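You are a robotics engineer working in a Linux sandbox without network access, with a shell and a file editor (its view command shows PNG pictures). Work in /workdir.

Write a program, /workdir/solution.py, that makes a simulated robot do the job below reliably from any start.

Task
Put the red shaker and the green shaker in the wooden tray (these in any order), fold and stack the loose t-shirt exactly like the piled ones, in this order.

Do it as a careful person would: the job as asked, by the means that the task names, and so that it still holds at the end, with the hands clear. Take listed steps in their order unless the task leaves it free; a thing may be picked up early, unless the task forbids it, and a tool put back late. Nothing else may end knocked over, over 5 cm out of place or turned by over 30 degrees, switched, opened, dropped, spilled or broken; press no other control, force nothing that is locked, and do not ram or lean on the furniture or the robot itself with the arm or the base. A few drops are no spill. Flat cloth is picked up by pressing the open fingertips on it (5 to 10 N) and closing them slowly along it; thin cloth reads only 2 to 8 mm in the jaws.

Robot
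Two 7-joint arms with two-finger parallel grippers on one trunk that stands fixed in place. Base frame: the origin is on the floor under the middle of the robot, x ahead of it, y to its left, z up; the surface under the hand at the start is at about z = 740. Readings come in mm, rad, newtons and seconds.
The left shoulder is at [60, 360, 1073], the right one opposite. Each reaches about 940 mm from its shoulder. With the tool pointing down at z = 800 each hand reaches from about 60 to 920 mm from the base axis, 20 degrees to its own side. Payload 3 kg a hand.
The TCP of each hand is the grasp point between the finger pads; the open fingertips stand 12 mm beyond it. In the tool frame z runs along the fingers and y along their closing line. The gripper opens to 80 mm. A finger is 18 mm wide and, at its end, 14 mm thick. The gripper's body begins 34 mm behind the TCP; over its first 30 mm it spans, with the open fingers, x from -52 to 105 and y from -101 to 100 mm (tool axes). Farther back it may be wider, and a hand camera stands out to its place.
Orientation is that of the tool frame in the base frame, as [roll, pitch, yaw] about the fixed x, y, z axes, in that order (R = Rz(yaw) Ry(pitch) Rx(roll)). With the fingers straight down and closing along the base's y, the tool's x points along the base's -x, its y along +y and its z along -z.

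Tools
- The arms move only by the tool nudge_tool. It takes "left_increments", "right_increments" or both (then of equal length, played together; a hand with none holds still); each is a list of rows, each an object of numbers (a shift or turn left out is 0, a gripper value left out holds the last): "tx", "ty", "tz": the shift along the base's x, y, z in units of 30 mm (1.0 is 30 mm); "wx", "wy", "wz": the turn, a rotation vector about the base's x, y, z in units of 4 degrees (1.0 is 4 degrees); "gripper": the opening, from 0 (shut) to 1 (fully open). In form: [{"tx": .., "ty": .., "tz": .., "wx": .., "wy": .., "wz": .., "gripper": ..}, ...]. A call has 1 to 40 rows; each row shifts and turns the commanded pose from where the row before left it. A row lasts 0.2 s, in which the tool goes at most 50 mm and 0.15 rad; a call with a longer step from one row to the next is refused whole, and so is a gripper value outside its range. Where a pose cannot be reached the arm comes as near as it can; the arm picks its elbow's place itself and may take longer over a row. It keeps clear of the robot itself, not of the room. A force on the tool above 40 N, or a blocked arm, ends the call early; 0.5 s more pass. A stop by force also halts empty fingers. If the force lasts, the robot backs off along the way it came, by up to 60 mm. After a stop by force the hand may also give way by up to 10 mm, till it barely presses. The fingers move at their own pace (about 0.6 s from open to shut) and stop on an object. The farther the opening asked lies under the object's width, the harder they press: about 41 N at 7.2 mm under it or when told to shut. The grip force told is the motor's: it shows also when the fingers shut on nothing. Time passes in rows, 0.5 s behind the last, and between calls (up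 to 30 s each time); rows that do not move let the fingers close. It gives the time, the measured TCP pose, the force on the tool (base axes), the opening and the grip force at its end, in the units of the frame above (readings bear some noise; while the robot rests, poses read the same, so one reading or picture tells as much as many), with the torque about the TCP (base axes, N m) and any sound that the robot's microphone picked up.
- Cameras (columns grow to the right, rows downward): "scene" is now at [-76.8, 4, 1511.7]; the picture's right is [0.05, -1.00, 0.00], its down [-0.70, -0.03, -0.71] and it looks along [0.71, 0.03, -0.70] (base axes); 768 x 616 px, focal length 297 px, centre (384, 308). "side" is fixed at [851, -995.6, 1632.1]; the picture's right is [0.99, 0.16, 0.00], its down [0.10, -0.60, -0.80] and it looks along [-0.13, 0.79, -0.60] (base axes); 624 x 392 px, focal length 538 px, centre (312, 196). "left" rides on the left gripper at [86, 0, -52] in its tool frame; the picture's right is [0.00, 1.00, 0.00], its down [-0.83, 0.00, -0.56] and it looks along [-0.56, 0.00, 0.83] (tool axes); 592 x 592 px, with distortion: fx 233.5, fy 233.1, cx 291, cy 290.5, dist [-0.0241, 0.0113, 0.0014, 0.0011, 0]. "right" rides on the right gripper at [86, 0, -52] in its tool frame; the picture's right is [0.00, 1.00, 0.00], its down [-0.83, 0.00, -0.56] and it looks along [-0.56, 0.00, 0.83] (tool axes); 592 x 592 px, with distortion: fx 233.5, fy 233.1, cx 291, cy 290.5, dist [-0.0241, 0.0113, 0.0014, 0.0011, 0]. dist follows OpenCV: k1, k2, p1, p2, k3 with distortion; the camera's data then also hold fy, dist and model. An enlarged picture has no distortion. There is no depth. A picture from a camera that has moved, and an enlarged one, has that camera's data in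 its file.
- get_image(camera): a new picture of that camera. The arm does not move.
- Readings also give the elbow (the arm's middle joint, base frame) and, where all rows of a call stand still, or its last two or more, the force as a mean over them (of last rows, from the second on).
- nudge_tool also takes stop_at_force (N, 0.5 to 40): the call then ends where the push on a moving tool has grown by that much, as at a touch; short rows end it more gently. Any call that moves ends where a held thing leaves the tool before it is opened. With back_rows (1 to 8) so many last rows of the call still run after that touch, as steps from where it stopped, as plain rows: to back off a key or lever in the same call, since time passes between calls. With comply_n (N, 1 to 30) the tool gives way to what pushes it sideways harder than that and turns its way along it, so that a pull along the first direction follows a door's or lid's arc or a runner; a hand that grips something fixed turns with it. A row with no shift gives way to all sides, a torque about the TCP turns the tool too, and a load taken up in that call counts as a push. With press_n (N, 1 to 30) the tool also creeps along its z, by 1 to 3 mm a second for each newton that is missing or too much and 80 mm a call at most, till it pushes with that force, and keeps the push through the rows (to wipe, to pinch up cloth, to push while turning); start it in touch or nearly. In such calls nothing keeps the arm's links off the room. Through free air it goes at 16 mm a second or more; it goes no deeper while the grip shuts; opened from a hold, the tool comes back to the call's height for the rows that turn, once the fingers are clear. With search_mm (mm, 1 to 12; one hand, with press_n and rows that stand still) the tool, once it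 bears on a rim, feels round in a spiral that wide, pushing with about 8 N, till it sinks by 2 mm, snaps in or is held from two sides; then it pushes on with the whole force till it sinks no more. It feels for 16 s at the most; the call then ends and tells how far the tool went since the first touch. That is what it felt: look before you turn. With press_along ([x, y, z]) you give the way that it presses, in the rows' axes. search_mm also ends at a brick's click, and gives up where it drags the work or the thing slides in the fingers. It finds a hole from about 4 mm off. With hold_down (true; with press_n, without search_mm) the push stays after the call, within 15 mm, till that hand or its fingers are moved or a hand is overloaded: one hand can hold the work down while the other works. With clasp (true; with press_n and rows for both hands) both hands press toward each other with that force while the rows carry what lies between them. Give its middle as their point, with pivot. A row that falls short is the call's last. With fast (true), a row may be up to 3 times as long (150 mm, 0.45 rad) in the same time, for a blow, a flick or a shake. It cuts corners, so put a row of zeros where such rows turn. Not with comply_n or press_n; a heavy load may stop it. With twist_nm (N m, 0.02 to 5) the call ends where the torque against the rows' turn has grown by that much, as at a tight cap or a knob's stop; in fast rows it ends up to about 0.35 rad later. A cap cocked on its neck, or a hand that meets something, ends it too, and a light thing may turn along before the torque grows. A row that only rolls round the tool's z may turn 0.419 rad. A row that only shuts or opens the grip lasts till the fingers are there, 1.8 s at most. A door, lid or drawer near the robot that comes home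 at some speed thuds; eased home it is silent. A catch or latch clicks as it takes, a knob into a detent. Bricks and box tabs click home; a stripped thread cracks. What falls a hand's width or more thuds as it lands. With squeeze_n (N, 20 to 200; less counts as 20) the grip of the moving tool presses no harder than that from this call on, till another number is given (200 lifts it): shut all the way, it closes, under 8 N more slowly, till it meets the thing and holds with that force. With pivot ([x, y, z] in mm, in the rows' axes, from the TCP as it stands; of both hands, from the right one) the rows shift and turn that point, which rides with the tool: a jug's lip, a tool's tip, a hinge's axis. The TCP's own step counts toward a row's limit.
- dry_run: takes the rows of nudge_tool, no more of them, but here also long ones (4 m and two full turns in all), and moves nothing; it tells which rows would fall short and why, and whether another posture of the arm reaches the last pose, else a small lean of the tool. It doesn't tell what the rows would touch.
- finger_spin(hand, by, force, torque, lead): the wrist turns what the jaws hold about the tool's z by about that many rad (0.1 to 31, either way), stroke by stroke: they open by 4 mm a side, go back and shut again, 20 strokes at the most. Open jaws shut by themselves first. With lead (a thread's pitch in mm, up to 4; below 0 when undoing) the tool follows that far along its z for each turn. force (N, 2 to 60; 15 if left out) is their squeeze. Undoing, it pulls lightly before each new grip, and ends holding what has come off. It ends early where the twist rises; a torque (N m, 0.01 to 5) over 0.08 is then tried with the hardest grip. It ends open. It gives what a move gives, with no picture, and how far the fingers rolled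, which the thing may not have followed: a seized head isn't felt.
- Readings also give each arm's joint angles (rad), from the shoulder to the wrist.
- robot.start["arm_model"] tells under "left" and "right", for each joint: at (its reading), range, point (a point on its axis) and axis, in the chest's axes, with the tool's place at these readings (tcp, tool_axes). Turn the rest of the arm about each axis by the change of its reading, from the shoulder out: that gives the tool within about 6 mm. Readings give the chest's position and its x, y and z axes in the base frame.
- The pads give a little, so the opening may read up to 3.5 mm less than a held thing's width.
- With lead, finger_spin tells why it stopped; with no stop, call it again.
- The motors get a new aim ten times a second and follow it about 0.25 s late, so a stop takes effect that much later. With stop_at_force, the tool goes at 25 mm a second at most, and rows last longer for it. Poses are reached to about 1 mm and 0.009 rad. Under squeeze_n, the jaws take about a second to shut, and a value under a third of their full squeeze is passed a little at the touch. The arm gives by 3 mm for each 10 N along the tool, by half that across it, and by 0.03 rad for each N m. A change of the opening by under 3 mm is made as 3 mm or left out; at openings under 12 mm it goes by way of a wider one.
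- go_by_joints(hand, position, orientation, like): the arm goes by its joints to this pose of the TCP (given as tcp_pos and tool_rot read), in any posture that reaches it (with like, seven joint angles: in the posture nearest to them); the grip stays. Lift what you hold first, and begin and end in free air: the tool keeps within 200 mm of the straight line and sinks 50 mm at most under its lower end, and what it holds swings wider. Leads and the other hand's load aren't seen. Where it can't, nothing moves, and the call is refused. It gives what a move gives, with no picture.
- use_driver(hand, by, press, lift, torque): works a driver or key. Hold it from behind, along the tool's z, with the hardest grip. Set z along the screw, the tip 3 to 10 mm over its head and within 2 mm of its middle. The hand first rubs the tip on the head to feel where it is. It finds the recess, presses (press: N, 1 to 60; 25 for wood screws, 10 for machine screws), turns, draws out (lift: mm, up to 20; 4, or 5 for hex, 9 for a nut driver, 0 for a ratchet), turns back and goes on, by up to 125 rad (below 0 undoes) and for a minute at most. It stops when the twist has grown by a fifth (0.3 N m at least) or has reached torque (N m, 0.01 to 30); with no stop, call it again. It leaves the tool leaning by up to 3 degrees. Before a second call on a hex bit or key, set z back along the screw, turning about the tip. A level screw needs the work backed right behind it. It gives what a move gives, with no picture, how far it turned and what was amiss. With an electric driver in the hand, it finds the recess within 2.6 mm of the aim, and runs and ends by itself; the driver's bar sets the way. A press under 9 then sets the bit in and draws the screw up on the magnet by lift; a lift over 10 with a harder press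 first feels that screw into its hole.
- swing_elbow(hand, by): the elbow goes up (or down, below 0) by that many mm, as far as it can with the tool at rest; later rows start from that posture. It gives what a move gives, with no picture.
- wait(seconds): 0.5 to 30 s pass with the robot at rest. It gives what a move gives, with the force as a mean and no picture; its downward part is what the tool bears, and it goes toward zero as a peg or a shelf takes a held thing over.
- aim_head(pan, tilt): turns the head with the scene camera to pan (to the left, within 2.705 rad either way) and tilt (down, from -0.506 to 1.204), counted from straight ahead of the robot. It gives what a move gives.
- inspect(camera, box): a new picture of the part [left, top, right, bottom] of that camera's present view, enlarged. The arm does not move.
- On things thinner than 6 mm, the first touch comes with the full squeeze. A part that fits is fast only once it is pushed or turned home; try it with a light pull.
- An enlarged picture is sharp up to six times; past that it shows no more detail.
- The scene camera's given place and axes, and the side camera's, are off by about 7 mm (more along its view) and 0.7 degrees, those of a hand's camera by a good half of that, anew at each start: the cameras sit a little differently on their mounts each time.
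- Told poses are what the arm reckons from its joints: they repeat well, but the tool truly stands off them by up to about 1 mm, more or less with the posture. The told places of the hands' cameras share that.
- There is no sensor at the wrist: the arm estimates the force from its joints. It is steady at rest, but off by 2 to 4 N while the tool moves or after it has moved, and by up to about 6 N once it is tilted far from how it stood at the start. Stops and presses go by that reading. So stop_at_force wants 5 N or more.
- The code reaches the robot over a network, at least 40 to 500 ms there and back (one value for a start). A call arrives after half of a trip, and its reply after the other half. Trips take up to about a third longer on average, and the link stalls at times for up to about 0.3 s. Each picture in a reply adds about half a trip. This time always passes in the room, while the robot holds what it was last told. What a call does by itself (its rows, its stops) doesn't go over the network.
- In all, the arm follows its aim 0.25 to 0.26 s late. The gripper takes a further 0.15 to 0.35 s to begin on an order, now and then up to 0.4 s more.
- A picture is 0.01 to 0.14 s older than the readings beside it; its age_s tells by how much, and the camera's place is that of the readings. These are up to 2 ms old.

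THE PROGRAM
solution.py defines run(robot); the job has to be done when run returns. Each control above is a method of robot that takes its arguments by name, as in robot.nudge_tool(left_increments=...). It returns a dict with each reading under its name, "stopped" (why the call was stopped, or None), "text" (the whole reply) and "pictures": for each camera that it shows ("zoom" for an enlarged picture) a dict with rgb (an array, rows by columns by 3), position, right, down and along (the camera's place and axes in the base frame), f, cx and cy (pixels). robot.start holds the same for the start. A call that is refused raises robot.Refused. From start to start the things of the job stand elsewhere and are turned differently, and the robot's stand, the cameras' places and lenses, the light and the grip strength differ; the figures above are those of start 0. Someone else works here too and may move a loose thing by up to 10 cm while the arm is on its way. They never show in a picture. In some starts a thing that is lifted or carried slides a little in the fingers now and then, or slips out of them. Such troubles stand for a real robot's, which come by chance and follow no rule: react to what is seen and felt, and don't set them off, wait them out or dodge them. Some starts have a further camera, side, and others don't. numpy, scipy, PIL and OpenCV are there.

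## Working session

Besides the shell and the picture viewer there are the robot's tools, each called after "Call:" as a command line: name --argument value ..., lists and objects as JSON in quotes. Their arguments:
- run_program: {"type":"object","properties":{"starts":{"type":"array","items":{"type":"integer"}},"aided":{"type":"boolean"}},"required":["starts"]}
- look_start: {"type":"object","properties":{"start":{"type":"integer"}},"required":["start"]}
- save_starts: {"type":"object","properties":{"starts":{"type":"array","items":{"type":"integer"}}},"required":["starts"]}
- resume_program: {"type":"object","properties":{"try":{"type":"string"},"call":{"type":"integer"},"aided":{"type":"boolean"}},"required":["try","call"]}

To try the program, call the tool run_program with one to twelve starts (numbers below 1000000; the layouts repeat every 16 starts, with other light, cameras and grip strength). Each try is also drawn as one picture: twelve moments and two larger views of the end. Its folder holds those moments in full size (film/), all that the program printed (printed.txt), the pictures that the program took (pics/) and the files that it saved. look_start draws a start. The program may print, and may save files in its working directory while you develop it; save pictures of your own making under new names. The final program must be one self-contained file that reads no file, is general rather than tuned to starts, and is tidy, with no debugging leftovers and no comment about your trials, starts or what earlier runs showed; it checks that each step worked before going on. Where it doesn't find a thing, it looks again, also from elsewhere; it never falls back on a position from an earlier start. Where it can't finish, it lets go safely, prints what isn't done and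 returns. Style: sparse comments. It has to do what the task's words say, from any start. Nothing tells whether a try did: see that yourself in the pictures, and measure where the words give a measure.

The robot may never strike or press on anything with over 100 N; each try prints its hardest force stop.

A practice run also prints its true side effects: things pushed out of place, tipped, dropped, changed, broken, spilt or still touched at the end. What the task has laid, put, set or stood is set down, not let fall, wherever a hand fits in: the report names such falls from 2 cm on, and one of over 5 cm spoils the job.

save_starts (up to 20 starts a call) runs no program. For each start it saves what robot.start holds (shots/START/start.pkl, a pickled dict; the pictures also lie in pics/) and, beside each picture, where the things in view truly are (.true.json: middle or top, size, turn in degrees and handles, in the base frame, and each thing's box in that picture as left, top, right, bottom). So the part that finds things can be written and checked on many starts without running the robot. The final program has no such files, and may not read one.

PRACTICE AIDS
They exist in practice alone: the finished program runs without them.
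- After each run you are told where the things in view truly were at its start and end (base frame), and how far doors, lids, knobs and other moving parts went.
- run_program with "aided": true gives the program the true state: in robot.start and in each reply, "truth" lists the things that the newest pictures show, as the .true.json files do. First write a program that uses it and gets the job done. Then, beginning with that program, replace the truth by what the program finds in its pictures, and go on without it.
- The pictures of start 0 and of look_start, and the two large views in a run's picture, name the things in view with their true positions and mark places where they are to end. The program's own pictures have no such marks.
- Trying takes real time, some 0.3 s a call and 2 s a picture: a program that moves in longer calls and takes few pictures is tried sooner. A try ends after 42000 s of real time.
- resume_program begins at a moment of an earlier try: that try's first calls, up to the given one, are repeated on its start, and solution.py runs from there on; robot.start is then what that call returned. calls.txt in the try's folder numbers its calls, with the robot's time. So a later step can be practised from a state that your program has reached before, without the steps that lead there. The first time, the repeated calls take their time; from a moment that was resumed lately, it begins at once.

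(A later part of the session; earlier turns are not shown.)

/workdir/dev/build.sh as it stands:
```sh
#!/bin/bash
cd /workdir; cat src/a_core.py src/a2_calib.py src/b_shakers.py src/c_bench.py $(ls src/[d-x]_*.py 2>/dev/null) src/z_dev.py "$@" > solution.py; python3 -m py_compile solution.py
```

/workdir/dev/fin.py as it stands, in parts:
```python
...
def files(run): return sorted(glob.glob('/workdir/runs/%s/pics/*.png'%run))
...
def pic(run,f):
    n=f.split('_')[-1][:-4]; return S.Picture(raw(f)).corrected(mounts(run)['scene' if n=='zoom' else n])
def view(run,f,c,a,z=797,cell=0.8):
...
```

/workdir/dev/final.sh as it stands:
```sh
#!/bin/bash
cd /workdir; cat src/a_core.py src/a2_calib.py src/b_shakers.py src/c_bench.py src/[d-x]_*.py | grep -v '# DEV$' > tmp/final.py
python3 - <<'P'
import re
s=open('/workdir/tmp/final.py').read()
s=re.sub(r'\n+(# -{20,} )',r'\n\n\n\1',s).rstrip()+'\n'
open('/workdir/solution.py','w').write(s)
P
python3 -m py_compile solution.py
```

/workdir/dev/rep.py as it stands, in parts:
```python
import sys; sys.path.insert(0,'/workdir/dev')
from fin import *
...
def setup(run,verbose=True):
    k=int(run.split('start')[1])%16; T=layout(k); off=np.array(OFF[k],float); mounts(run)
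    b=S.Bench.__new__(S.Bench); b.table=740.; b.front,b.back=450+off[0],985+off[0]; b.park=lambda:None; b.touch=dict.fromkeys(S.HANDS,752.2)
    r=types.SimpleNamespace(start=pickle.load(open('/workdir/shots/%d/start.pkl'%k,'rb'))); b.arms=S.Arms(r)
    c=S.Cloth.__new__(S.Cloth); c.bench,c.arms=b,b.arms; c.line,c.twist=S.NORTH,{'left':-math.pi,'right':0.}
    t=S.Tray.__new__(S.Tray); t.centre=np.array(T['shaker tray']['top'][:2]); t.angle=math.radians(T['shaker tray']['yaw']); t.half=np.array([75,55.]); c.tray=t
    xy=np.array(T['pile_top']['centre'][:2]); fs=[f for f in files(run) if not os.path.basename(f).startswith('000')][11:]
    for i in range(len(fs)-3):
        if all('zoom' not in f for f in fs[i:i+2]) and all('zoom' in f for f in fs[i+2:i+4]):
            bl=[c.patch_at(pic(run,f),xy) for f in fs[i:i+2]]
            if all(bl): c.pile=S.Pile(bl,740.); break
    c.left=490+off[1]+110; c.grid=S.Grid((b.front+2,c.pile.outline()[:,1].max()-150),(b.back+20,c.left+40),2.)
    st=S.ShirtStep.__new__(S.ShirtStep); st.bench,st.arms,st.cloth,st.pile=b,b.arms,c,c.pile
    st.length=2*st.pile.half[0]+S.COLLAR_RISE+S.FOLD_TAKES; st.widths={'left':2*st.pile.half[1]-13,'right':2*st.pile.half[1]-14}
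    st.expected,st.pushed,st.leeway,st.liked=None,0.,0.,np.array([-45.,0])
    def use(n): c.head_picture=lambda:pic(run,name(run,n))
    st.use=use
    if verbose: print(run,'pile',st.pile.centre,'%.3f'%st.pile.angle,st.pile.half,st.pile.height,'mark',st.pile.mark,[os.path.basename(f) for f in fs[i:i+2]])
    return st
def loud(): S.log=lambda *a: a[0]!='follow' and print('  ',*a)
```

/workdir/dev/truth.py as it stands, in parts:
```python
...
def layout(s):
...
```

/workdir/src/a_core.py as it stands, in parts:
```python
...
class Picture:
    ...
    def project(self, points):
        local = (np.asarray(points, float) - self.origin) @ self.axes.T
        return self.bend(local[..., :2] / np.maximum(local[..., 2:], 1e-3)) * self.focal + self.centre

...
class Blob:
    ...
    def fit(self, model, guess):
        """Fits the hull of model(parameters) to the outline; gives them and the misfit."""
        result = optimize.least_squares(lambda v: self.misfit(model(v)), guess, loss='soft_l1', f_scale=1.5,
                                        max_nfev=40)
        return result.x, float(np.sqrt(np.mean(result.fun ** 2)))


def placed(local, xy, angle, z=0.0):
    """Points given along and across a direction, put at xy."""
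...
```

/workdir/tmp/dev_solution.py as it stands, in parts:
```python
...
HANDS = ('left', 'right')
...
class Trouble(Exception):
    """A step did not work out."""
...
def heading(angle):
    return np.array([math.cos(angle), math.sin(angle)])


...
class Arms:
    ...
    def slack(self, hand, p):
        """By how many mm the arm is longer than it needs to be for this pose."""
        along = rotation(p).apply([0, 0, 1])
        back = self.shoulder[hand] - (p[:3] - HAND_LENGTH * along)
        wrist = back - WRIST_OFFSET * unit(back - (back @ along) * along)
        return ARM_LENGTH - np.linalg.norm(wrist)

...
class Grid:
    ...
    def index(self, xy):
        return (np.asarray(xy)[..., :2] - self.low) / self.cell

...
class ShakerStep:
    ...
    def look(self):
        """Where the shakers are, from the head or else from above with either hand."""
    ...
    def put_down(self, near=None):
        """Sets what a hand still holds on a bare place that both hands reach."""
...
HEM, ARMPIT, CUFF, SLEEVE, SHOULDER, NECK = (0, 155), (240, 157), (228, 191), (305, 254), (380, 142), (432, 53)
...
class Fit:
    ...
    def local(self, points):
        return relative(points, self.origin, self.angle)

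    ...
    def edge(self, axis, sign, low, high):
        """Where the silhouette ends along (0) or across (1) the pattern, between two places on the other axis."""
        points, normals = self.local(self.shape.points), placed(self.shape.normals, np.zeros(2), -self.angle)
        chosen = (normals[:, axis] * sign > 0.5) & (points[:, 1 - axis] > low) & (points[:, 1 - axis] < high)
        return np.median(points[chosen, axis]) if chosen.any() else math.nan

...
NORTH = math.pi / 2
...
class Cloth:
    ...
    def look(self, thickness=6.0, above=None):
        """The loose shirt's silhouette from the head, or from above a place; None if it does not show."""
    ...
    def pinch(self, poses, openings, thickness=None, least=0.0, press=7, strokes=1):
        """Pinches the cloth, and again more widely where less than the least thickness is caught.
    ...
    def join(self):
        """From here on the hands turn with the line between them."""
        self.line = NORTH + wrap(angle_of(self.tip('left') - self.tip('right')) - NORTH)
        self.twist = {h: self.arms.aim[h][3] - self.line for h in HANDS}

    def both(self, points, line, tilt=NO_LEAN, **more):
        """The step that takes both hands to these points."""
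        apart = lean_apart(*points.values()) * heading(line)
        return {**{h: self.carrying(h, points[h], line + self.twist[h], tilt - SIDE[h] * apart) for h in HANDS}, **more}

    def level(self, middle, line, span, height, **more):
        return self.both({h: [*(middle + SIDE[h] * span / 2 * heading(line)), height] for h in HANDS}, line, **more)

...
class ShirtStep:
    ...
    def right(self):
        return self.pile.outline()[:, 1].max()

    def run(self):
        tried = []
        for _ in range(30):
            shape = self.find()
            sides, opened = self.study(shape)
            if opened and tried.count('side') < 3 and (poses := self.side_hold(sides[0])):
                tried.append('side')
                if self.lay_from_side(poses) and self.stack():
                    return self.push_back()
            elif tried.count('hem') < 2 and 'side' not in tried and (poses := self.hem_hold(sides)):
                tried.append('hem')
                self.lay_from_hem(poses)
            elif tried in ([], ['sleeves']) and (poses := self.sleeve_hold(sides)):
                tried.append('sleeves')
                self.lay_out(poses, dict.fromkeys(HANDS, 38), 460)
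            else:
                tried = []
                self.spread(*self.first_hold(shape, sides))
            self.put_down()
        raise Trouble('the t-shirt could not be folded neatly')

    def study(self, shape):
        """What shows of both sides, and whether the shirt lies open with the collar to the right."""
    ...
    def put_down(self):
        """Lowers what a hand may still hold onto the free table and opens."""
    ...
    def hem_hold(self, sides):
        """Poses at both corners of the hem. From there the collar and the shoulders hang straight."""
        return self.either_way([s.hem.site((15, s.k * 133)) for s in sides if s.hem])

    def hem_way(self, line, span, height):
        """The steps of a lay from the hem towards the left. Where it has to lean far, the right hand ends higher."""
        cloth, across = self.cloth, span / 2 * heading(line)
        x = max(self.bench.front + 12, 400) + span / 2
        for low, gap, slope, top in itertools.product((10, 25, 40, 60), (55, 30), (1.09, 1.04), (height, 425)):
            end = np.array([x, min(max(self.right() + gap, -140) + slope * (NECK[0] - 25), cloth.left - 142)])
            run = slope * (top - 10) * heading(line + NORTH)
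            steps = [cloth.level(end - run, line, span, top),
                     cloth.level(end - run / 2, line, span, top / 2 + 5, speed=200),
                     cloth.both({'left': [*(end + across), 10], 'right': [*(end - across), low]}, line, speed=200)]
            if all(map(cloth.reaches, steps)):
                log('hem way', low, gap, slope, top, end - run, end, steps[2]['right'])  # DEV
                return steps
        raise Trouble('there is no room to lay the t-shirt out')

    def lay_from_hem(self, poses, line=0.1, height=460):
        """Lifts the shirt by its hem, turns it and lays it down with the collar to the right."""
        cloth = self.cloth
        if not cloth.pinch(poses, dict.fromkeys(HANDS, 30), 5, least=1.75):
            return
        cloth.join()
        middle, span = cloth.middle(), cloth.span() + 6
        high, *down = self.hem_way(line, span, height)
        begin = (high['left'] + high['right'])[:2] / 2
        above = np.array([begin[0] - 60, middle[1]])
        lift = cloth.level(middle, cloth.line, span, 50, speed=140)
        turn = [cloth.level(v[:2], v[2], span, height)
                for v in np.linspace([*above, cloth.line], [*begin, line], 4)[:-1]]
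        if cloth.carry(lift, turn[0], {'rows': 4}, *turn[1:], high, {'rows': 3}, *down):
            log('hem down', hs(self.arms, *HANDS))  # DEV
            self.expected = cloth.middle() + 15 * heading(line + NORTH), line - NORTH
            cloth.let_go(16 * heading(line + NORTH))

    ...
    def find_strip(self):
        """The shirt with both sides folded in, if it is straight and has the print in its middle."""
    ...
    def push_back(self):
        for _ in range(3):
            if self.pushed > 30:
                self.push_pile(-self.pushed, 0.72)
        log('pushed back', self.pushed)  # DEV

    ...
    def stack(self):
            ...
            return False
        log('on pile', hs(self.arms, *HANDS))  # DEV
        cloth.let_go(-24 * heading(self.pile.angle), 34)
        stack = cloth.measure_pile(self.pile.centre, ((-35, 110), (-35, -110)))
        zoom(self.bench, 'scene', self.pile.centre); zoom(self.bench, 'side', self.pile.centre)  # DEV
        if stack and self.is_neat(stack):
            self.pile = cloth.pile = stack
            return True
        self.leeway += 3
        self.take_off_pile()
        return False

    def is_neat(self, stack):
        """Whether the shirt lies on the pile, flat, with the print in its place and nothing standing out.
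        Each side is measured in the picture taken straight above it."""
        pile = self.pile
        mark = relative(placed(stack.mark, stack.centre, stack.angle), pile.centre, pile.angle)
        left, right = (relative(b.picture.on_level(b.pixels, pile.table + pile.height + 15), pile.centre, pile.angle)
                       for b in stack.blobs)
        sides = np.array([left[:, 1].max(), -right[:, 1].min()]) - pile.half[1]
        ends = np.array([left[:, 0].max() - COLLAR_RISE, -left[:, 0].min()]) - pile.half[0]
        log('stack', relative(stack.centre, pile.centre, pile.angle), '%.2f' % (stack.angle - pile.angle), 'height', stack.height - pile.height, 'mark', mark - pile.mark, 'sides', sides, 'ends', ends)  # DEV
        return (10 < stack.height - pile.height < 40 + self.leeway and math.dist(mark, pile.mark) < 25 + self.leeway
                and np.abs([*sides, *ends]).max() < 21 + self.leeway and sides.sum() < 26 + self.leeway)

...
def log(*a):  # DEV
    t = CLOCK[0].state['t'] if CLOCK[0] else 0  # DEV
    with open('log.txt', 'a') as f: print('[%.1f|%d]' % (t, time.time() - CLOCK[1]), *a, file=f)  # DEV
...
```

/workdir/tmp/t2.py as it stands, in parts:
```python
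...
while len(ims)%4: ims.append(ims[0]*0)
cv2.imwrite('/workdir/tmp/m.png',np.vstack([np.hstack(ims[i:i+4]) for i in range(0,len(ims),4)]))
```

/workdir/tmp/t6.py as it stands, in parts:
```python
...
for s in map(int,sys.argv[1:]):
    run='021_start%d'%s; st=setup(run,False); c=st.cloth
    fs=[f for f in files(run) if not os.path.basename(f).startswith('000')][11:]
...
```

```bash
cd /workdir; cat > tmp/t7.py <<'E'
import sys; sys.path.insert(0,'/workdir/dev')
from rep import *
np.set_printoptions(precision=0,suppress=True,linewidth=200)
ims=[]
for s in range(100,112):
    run='021_start%d'%s; st=setup(run,False); c=st.cloth
    fs=[f for f in files(run) if int(os.path.basename(f)[:3])>125]
    T=layout(s%16)['pile_top']; cc,a=np.array(T['centre'][:2]),math.radians(T['yaw']+90)
    if s in(100,109): cc,a={100:(np.array([500.,-449]),math.radians(2)),109:(np.array([498.,-426]),math.radians(-3))}[s]; st.pile.centre=cc.copy()
    num=lambda f:int(os.path.basename(f)[:3])
    for i in range(1,len(fs)-1):
        f,g=fs[i:i+2]
        if 'zoom' in f or 'zoom' in g or num(g)-num(f)>6 or 'zoom' not in fs[i-1]: continue
        st.use(num(fs[i-1])); fit=st.find_strip()
        if not fit: continue
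        p=pic(run,fs[i-1]); u,v=np.meshgrid(np.arange(460,-20,-1.2),np.arange(130,-130,-1.2),indexing='ij')
        q=p.project(S.placed(np.dstack([u,v,0*u+748]),fit.origin,fit.angle)).astype(np.float32); im=cv2.remap(p.rgb[...,::-1].copy(),q[...,0],q[...,1],cv2.INTER_CUBIC)
        cv2.putText(im,'%d/%d'%(s,num(f)),(3,14),0,0.5,(0,0,255),1)
        v2,r=view(run,g,cc,a,cell=1.2); ims.append(np.vstack([im,v2[:,16:16+im.shape[1]]]))
        m=fit.local(fit.shape.printed.mean(0))[1]
        print(s,num(f),'bulge %3.0f'%(-r[:,1].min()-94.5),'print %3.0f'%m,'near',np.array([m-fit.edge(1,-1,k,k+40) for k in (10,110,190,260,310,350)]),'far',np.array([fit.edge(1,1,k,k+40)-m for k in (10,110,190,260,310,350)]))
while len(ims)%7: ims.append(ims[0]*0)
cv2.imwrite('/workdir/tmp/m.png',np.vstack([np.hstack(ims[i:i+7]) for i in range(0,len(ims),7)]))
E
python tmp/t7.py
```

```text
100 184 bulge  19 print   2 near [88. 91. 90. 86. 83. 81.] far [87. 83. 83. 83. 81. 78.]
101 176 bulge  -2 print   1 near [84. 86. 85. 84. 84. 84.] far [85. 82. 81. 84. 85. 85.]
102 173 bulge  25 print  13 near [ 97. 100. 101. 100.  99.  89.] far [75. 70. 70. 73. 72. 71.]
102 297 bulge   4 print   8 near [92. 96. 97. 97. 95. 94.] far [78. 78. 78. 78. 78. 78.]
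103 184 bulge  -3 print   6 near [96. 89. 89. 88. 87. 88.] far [85. 75. 75. 77. 78. 76.]
104 181 bulge  -2 print  -1 near [81. 87. 90. 87. 83. 81.] far [91. 86. 85. 87. 89. 88.]
105 222 bulge  10 print   2 near [86. 85. 87. 87. 85. 82.] far [85. 81. 80. 81. 82. 82.]
106 164 bulge   1 print   1 near [87. 92. 89. 86. 84. 84.] far [90. 81. 86. 86. 84. 84.]
107 176 bulge  12 print  14 near [102. 105. 100.  99.  99.  97.] far [77. 72. 71. 72. 72. 69.]
108 178 bulge  -3 print  13 near [ 94. 101. 104.  99.  95.  94.] far [75. 71. 72. 73. 72. 73.]
109 183 bulge  11 print   9 near [92. 95. 98. 96. 93. 90.] far [81. 74. 77. 76. 77. 75.]
110 174 bulge   7 print  -2 near [81. 82. 81. 81. 81. 81.] far [88. 85. 83. 87. 88. 87.]
111 183 bulge  19 print   8 near [94. 97. 94. 91. 88. 85.] far [81. 79. 76. 77. 72. 73.]
111 318 bulge   1 print   7 near [91. 94. 96. 91. 87. 86.] far [81. 77. 75. 76. 77. 75.]
```

View /workdir/tmp/m.png

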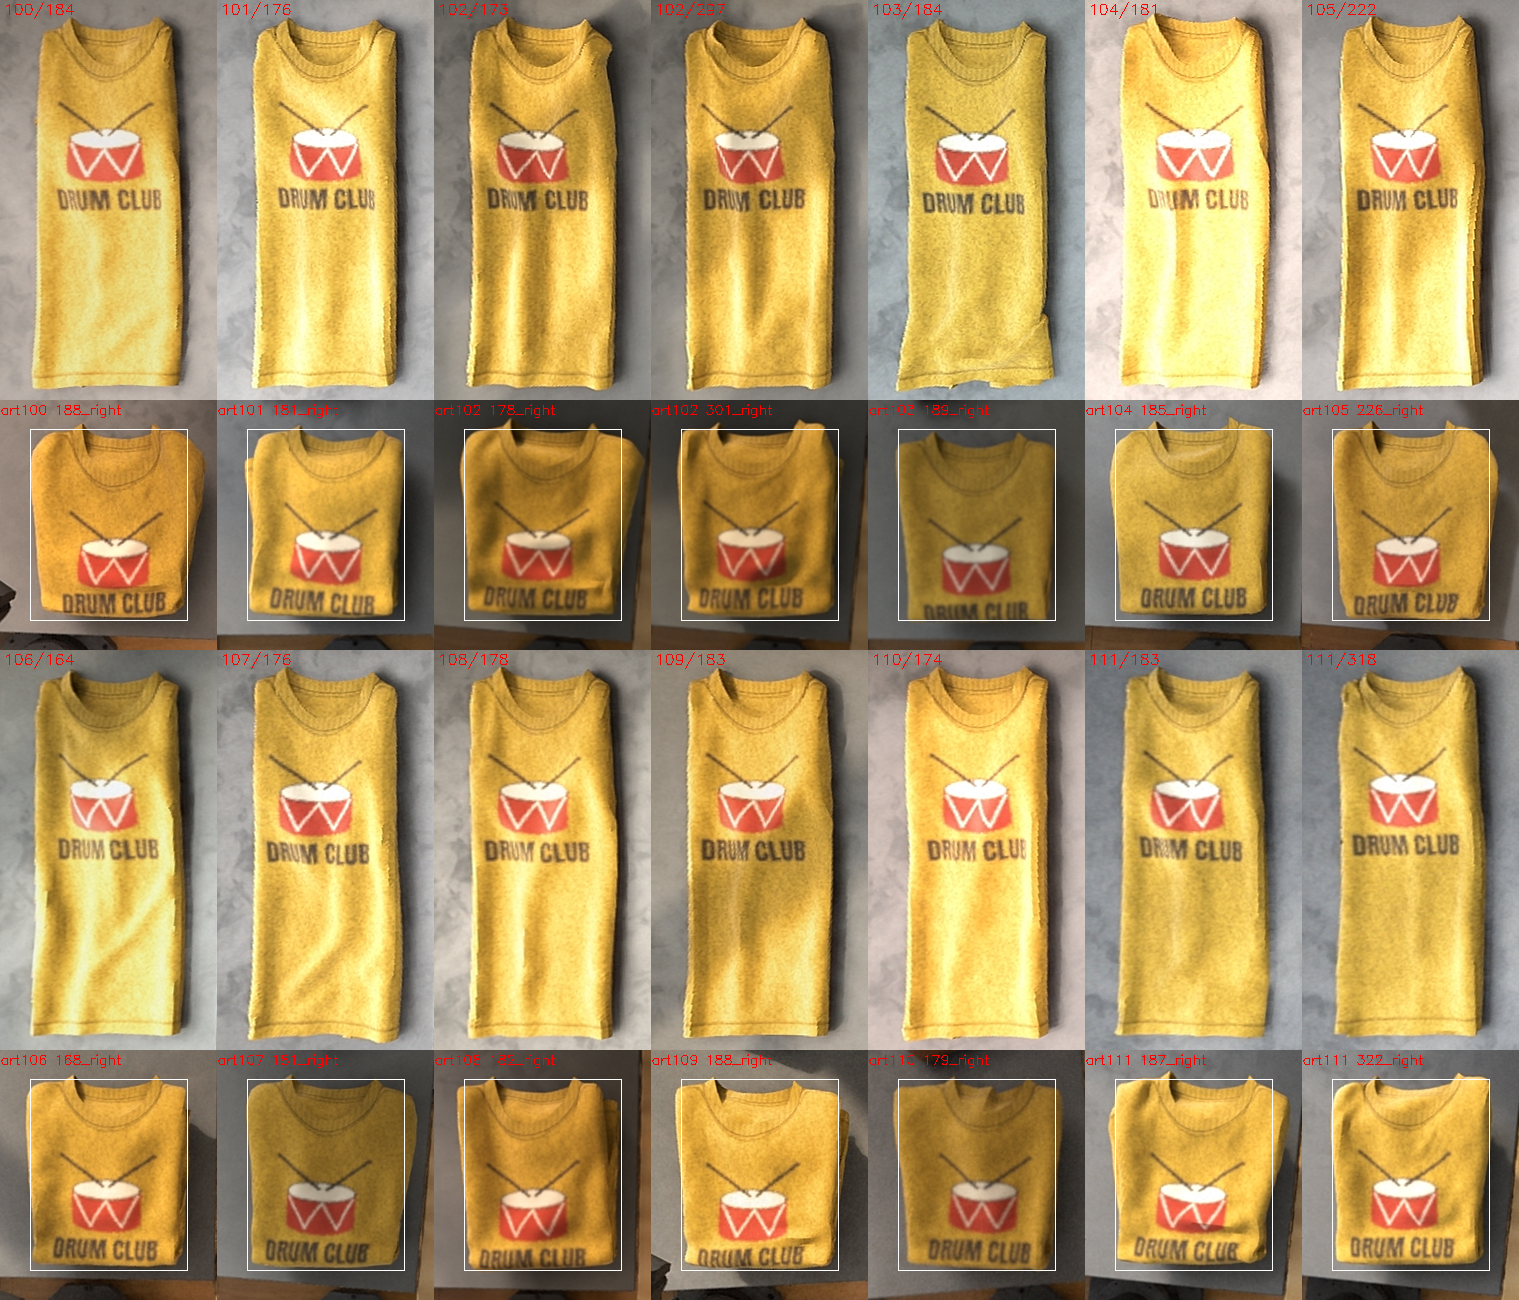

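```bash
cd /workdir; python - <<'E'
def sub(p,*pairs):
    s=open(p).read()
    for a,b in pairs:
        assert s.count(a)==1,(p,a,s.count(a))
        s=s.replace(a,b)
    open(p,'w').write(s)
s=open('src/f_shirt.py').read()
old=s[s.index("    def hem_way("):s.index("        begin = (high['left'] + high['right'])")]
new='''    def hem_way(self, span, height):
        """The line of the hands and the steps of a lay from the hem towards the left, cut down till the arms reach.
        Where it has to lean far, the right hand ends higher."""
        cloth = self.cloth
        x = max(self.bench.front + 12, 400) + span / 2
        options = (0.1, 0.0, -0.08), (10, 25, 40, 60), (55, 30), (1.09, 1.04), (height, 425)
        for line, low, gap, slope, top in itertools.product(*options):
            end = np.array([x, min(max(self.right() + gap, -140) + slope * (NECK[0] - 25), cloth.left - 142)])
            run, across = slope * (top - 10) * heading(line + NORTH), span / 2 * heading(line)
            steps = [cloth.level(end - run, line, span, top),
                     cloth.level(end - run / 2, line, span, top / 2 + 5, speed=200),
                     cloth.both({'left': [*(end + across), 10], 'right': [*(end - across), low]}, line, speed=200)]
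            if all(map(cloth.reaches, steps)):
                break
        log('hem way', line, low, gap, slope, top, end - run, end, steps[2]['right'])  # DEV
        return line, steps

    def lay_from_hem(self, poses, height=460):
        """Lifts the shirt by its hem, turns it and lays it down with the collar to the right."""
        cloth = self.cloth
        if not cloth.pinch(poses, dict.fromkeys(HANDS, 30), 5, least=1.75):
            return
        cloth.join()
        middle, span = cloth.middle(), cloth.span() + 6
        line, (high, *down) = self.hem_way(span, height)
'''
sub('src/f_shirt.py',(old,new),
("for _ in range(30):","for _ in range(40):"),
("""            self.put_down()
        raise Trouble('the t-shirt could not be folded neatly')""","""            self.put_down()
        self.push_back()
        raise Trouble('the t-shirt could not be folded neatly')"""),
("self.leeway += 3","self.leeway = min(self.leeway + 3, 6)"),
("""and np.abs([*sides, *ends]).max() < 21 + self.leeway and sides.sum() < 26 + self.leeway)""",
"""and np.abs(sides).max() < 21 + self.leeway and max(sides.sum(), *np.abs(ends)) < 26 + self.leeway)"""))
E
dev/build.sh; cp solution.py tmp/dev_solution.py; cp tmp/final_021.py solution.py
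cat > tmp/t3.py <<'E'
import sys,itertools,time; sys.path.insert(0,'/workdir/dev')
from rep import *
np.set_printoptions(precision=2,suppress=True,linewidth=200)
run='021_start100'; st=setup(run,False); b,c=st.bench,st.cloth; b.front,b.back,c.left=348.6,878,285
st.use(277); st.pile.centre=np.array((496,-450.))
shape=c.look(); sides,opened=st.study(shape); poses=st.hem_hold(sides); b.arms.aim.update(poses); c.join(); loud()
for left in (285,270,250):
  c.left=left
  for span in (265,275,300):
    t=time.time(); line,steps=st.hem_way(span,460); print(left,span,[[round(b.arms.slack(h,s[h])) for h in S.HANDS] for s in steps],steps[0]['left'],'%.1fs'%(time.time()-t))
E
python tmp/t3.py | cut -c1-170
```

```text
   hem way 0.1 10 55 1.04 425 [ 575.59 -286.44] [532.5 143. ] [399.97 129.7  762.53   0.1    0.06   0.01]
285 265 [[9, 299], [36, 349], [149, 207]] [ 701.54 -266.78 1177.8    -3.04    0.55   -0.6 ] 0.0s
   hem way 0.0 10 55 1.09 425 [ 537.5  -309.35] [537.5 143. ] [399.77 143.   762.31   0.     0.02   0.  ]
285 275 [[9, 320], [37, 357], [142, 192]] [ 669.08 -302.68 1177.69   -3.14    0.56   -0.63] 0.1s
   hem way 0.0 10 55 1.04 425 [ 550.  -288.6] [550. 143.] [400.  143.  762.2   0.    0.    0. ]
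285 300 [[9, 314], [27, 347], [122, 190]] [ 693.67 -282.18 1177.63   -3.14    0.6    -0.61] 0.2s
   hem way 0.0 10 55 1.04 425 [ 532.5 -303.6] [532.5 128. ] [399.3  128.   762.53   0.     0.06   0.  ]
270 265 [[16, 327], [35, 367], [139, 208]] [ 659.49 -296.86 1177.81   -3.14    0.51   -0.63] 0.2s
   hem way 0.0 10 55 1.04 425 [ 537.5 -303.6] [537.5 128. ] [399.77 128.   762.31   0.     0.02   0.  ]
270 275 [[13, 320], [35, 360], [137, 204]] [ 669.06 -296.96 1177.69   -3.14    0.56   -0.62] 0.2s
   hem way -0.08 10 55 1.04 425 [ 515.51 -302.22] [550. 128.] [400.48 139.99 762.2   -0.08   0.     0.  ]
270 300 [[14, 335], [26, 361], [114, 192]] [ 659.01 -307.5  1177.63   -3.22    0.57   -0.63] 0.5s
   hem way -0.08 10 55 1.04 425 [ 498.01 -322.22] [532.5 108. ] [399.73 118.64 762.53  -0.08   0.06  -0.  ]
250 265 [[17, 348], [31, 384], [127, 215]] [ 624.92 -325.82 1177.82   -3.22    0.48   -0.65] 0.4s
   hem way -0.08 10 55 1.04 425 [ 503.01 -322.22] [537.5 108. ] [400.21 119.01 762.31  -0.08   0.02  -0.  ]
250 275 [[14, 341], [30, 377], [126, 211]] [ 634.47 -326.28 1177.69   -3.22    0.53   -0.65] 0.5s
   hem way -0.08 60 30 1.04 425 [ 515.51 -322.22] [550. 108.] [400.48 119.99 812.2   -0.08   0.     0.  ]
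250 300 [[-1, 337], [14, 373], [106, 216]] [ 659.11 -327.41 1177.63   -3.22    0.56   -0.64] 0.6s
```

```bash
cd /workdir; dev/build.sh; (timeout 550 python dev/mock.py 0 4 > tmp/mock_a.txt 2>&1 &) ; M=a timeout 550 python dev/mock.py 11 13 > tmp/mock_b.txt 2>&1; sleep 20; cut -c1-150 tmp/mock_a.txt tmp/mock_b.txt; dev/final.sh; awk 'length>120' solution.py; grep -c "DEV\| log(" solution.py; diff tmp/final_021.py solution.py | grep -c '^[<>]'; mkdir -p tmp/src_022; cp src/*.py tmp/src_022/; cp solution.py tmp/final_022.py; python -c "import solution; print(solution.run)"; md5sum solution.py
```

```text
0 ok t 243 trail spread run om_hem _sides stack pushed 0 ['hem way 0.1 10 55 1.09 460 [ 647.35 -119.36] [598.38 368'] []
4 ok t 275 trail spread run om_hem _sides stack pushed 5 ['hem way 0.1 10 55 1.04 425 [ 578.85 -286.94] [535.77 142'] [{'left near': (0, array([ 340.,
11 ok t 212 trail spread om_hem _sides stack pushed 0 ['hem way 0.1 40 30 1.04 460 [645.02 -14.72] [598.3  450.9'] [{'right': (-4, array([457.5 , 446.
13 ok t 243 trail spread om_hem _sides stack pushed 4 ['hem way 0.1 10 55 1.09 460 [ 585.47 -245.05] [536.5 243.'] [{'right near': (0, array([ 346., -
0
34
<function run at 0x7fac67875080>
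3cac068e1f4faea499b41ce77ef4c011  solution.py
```

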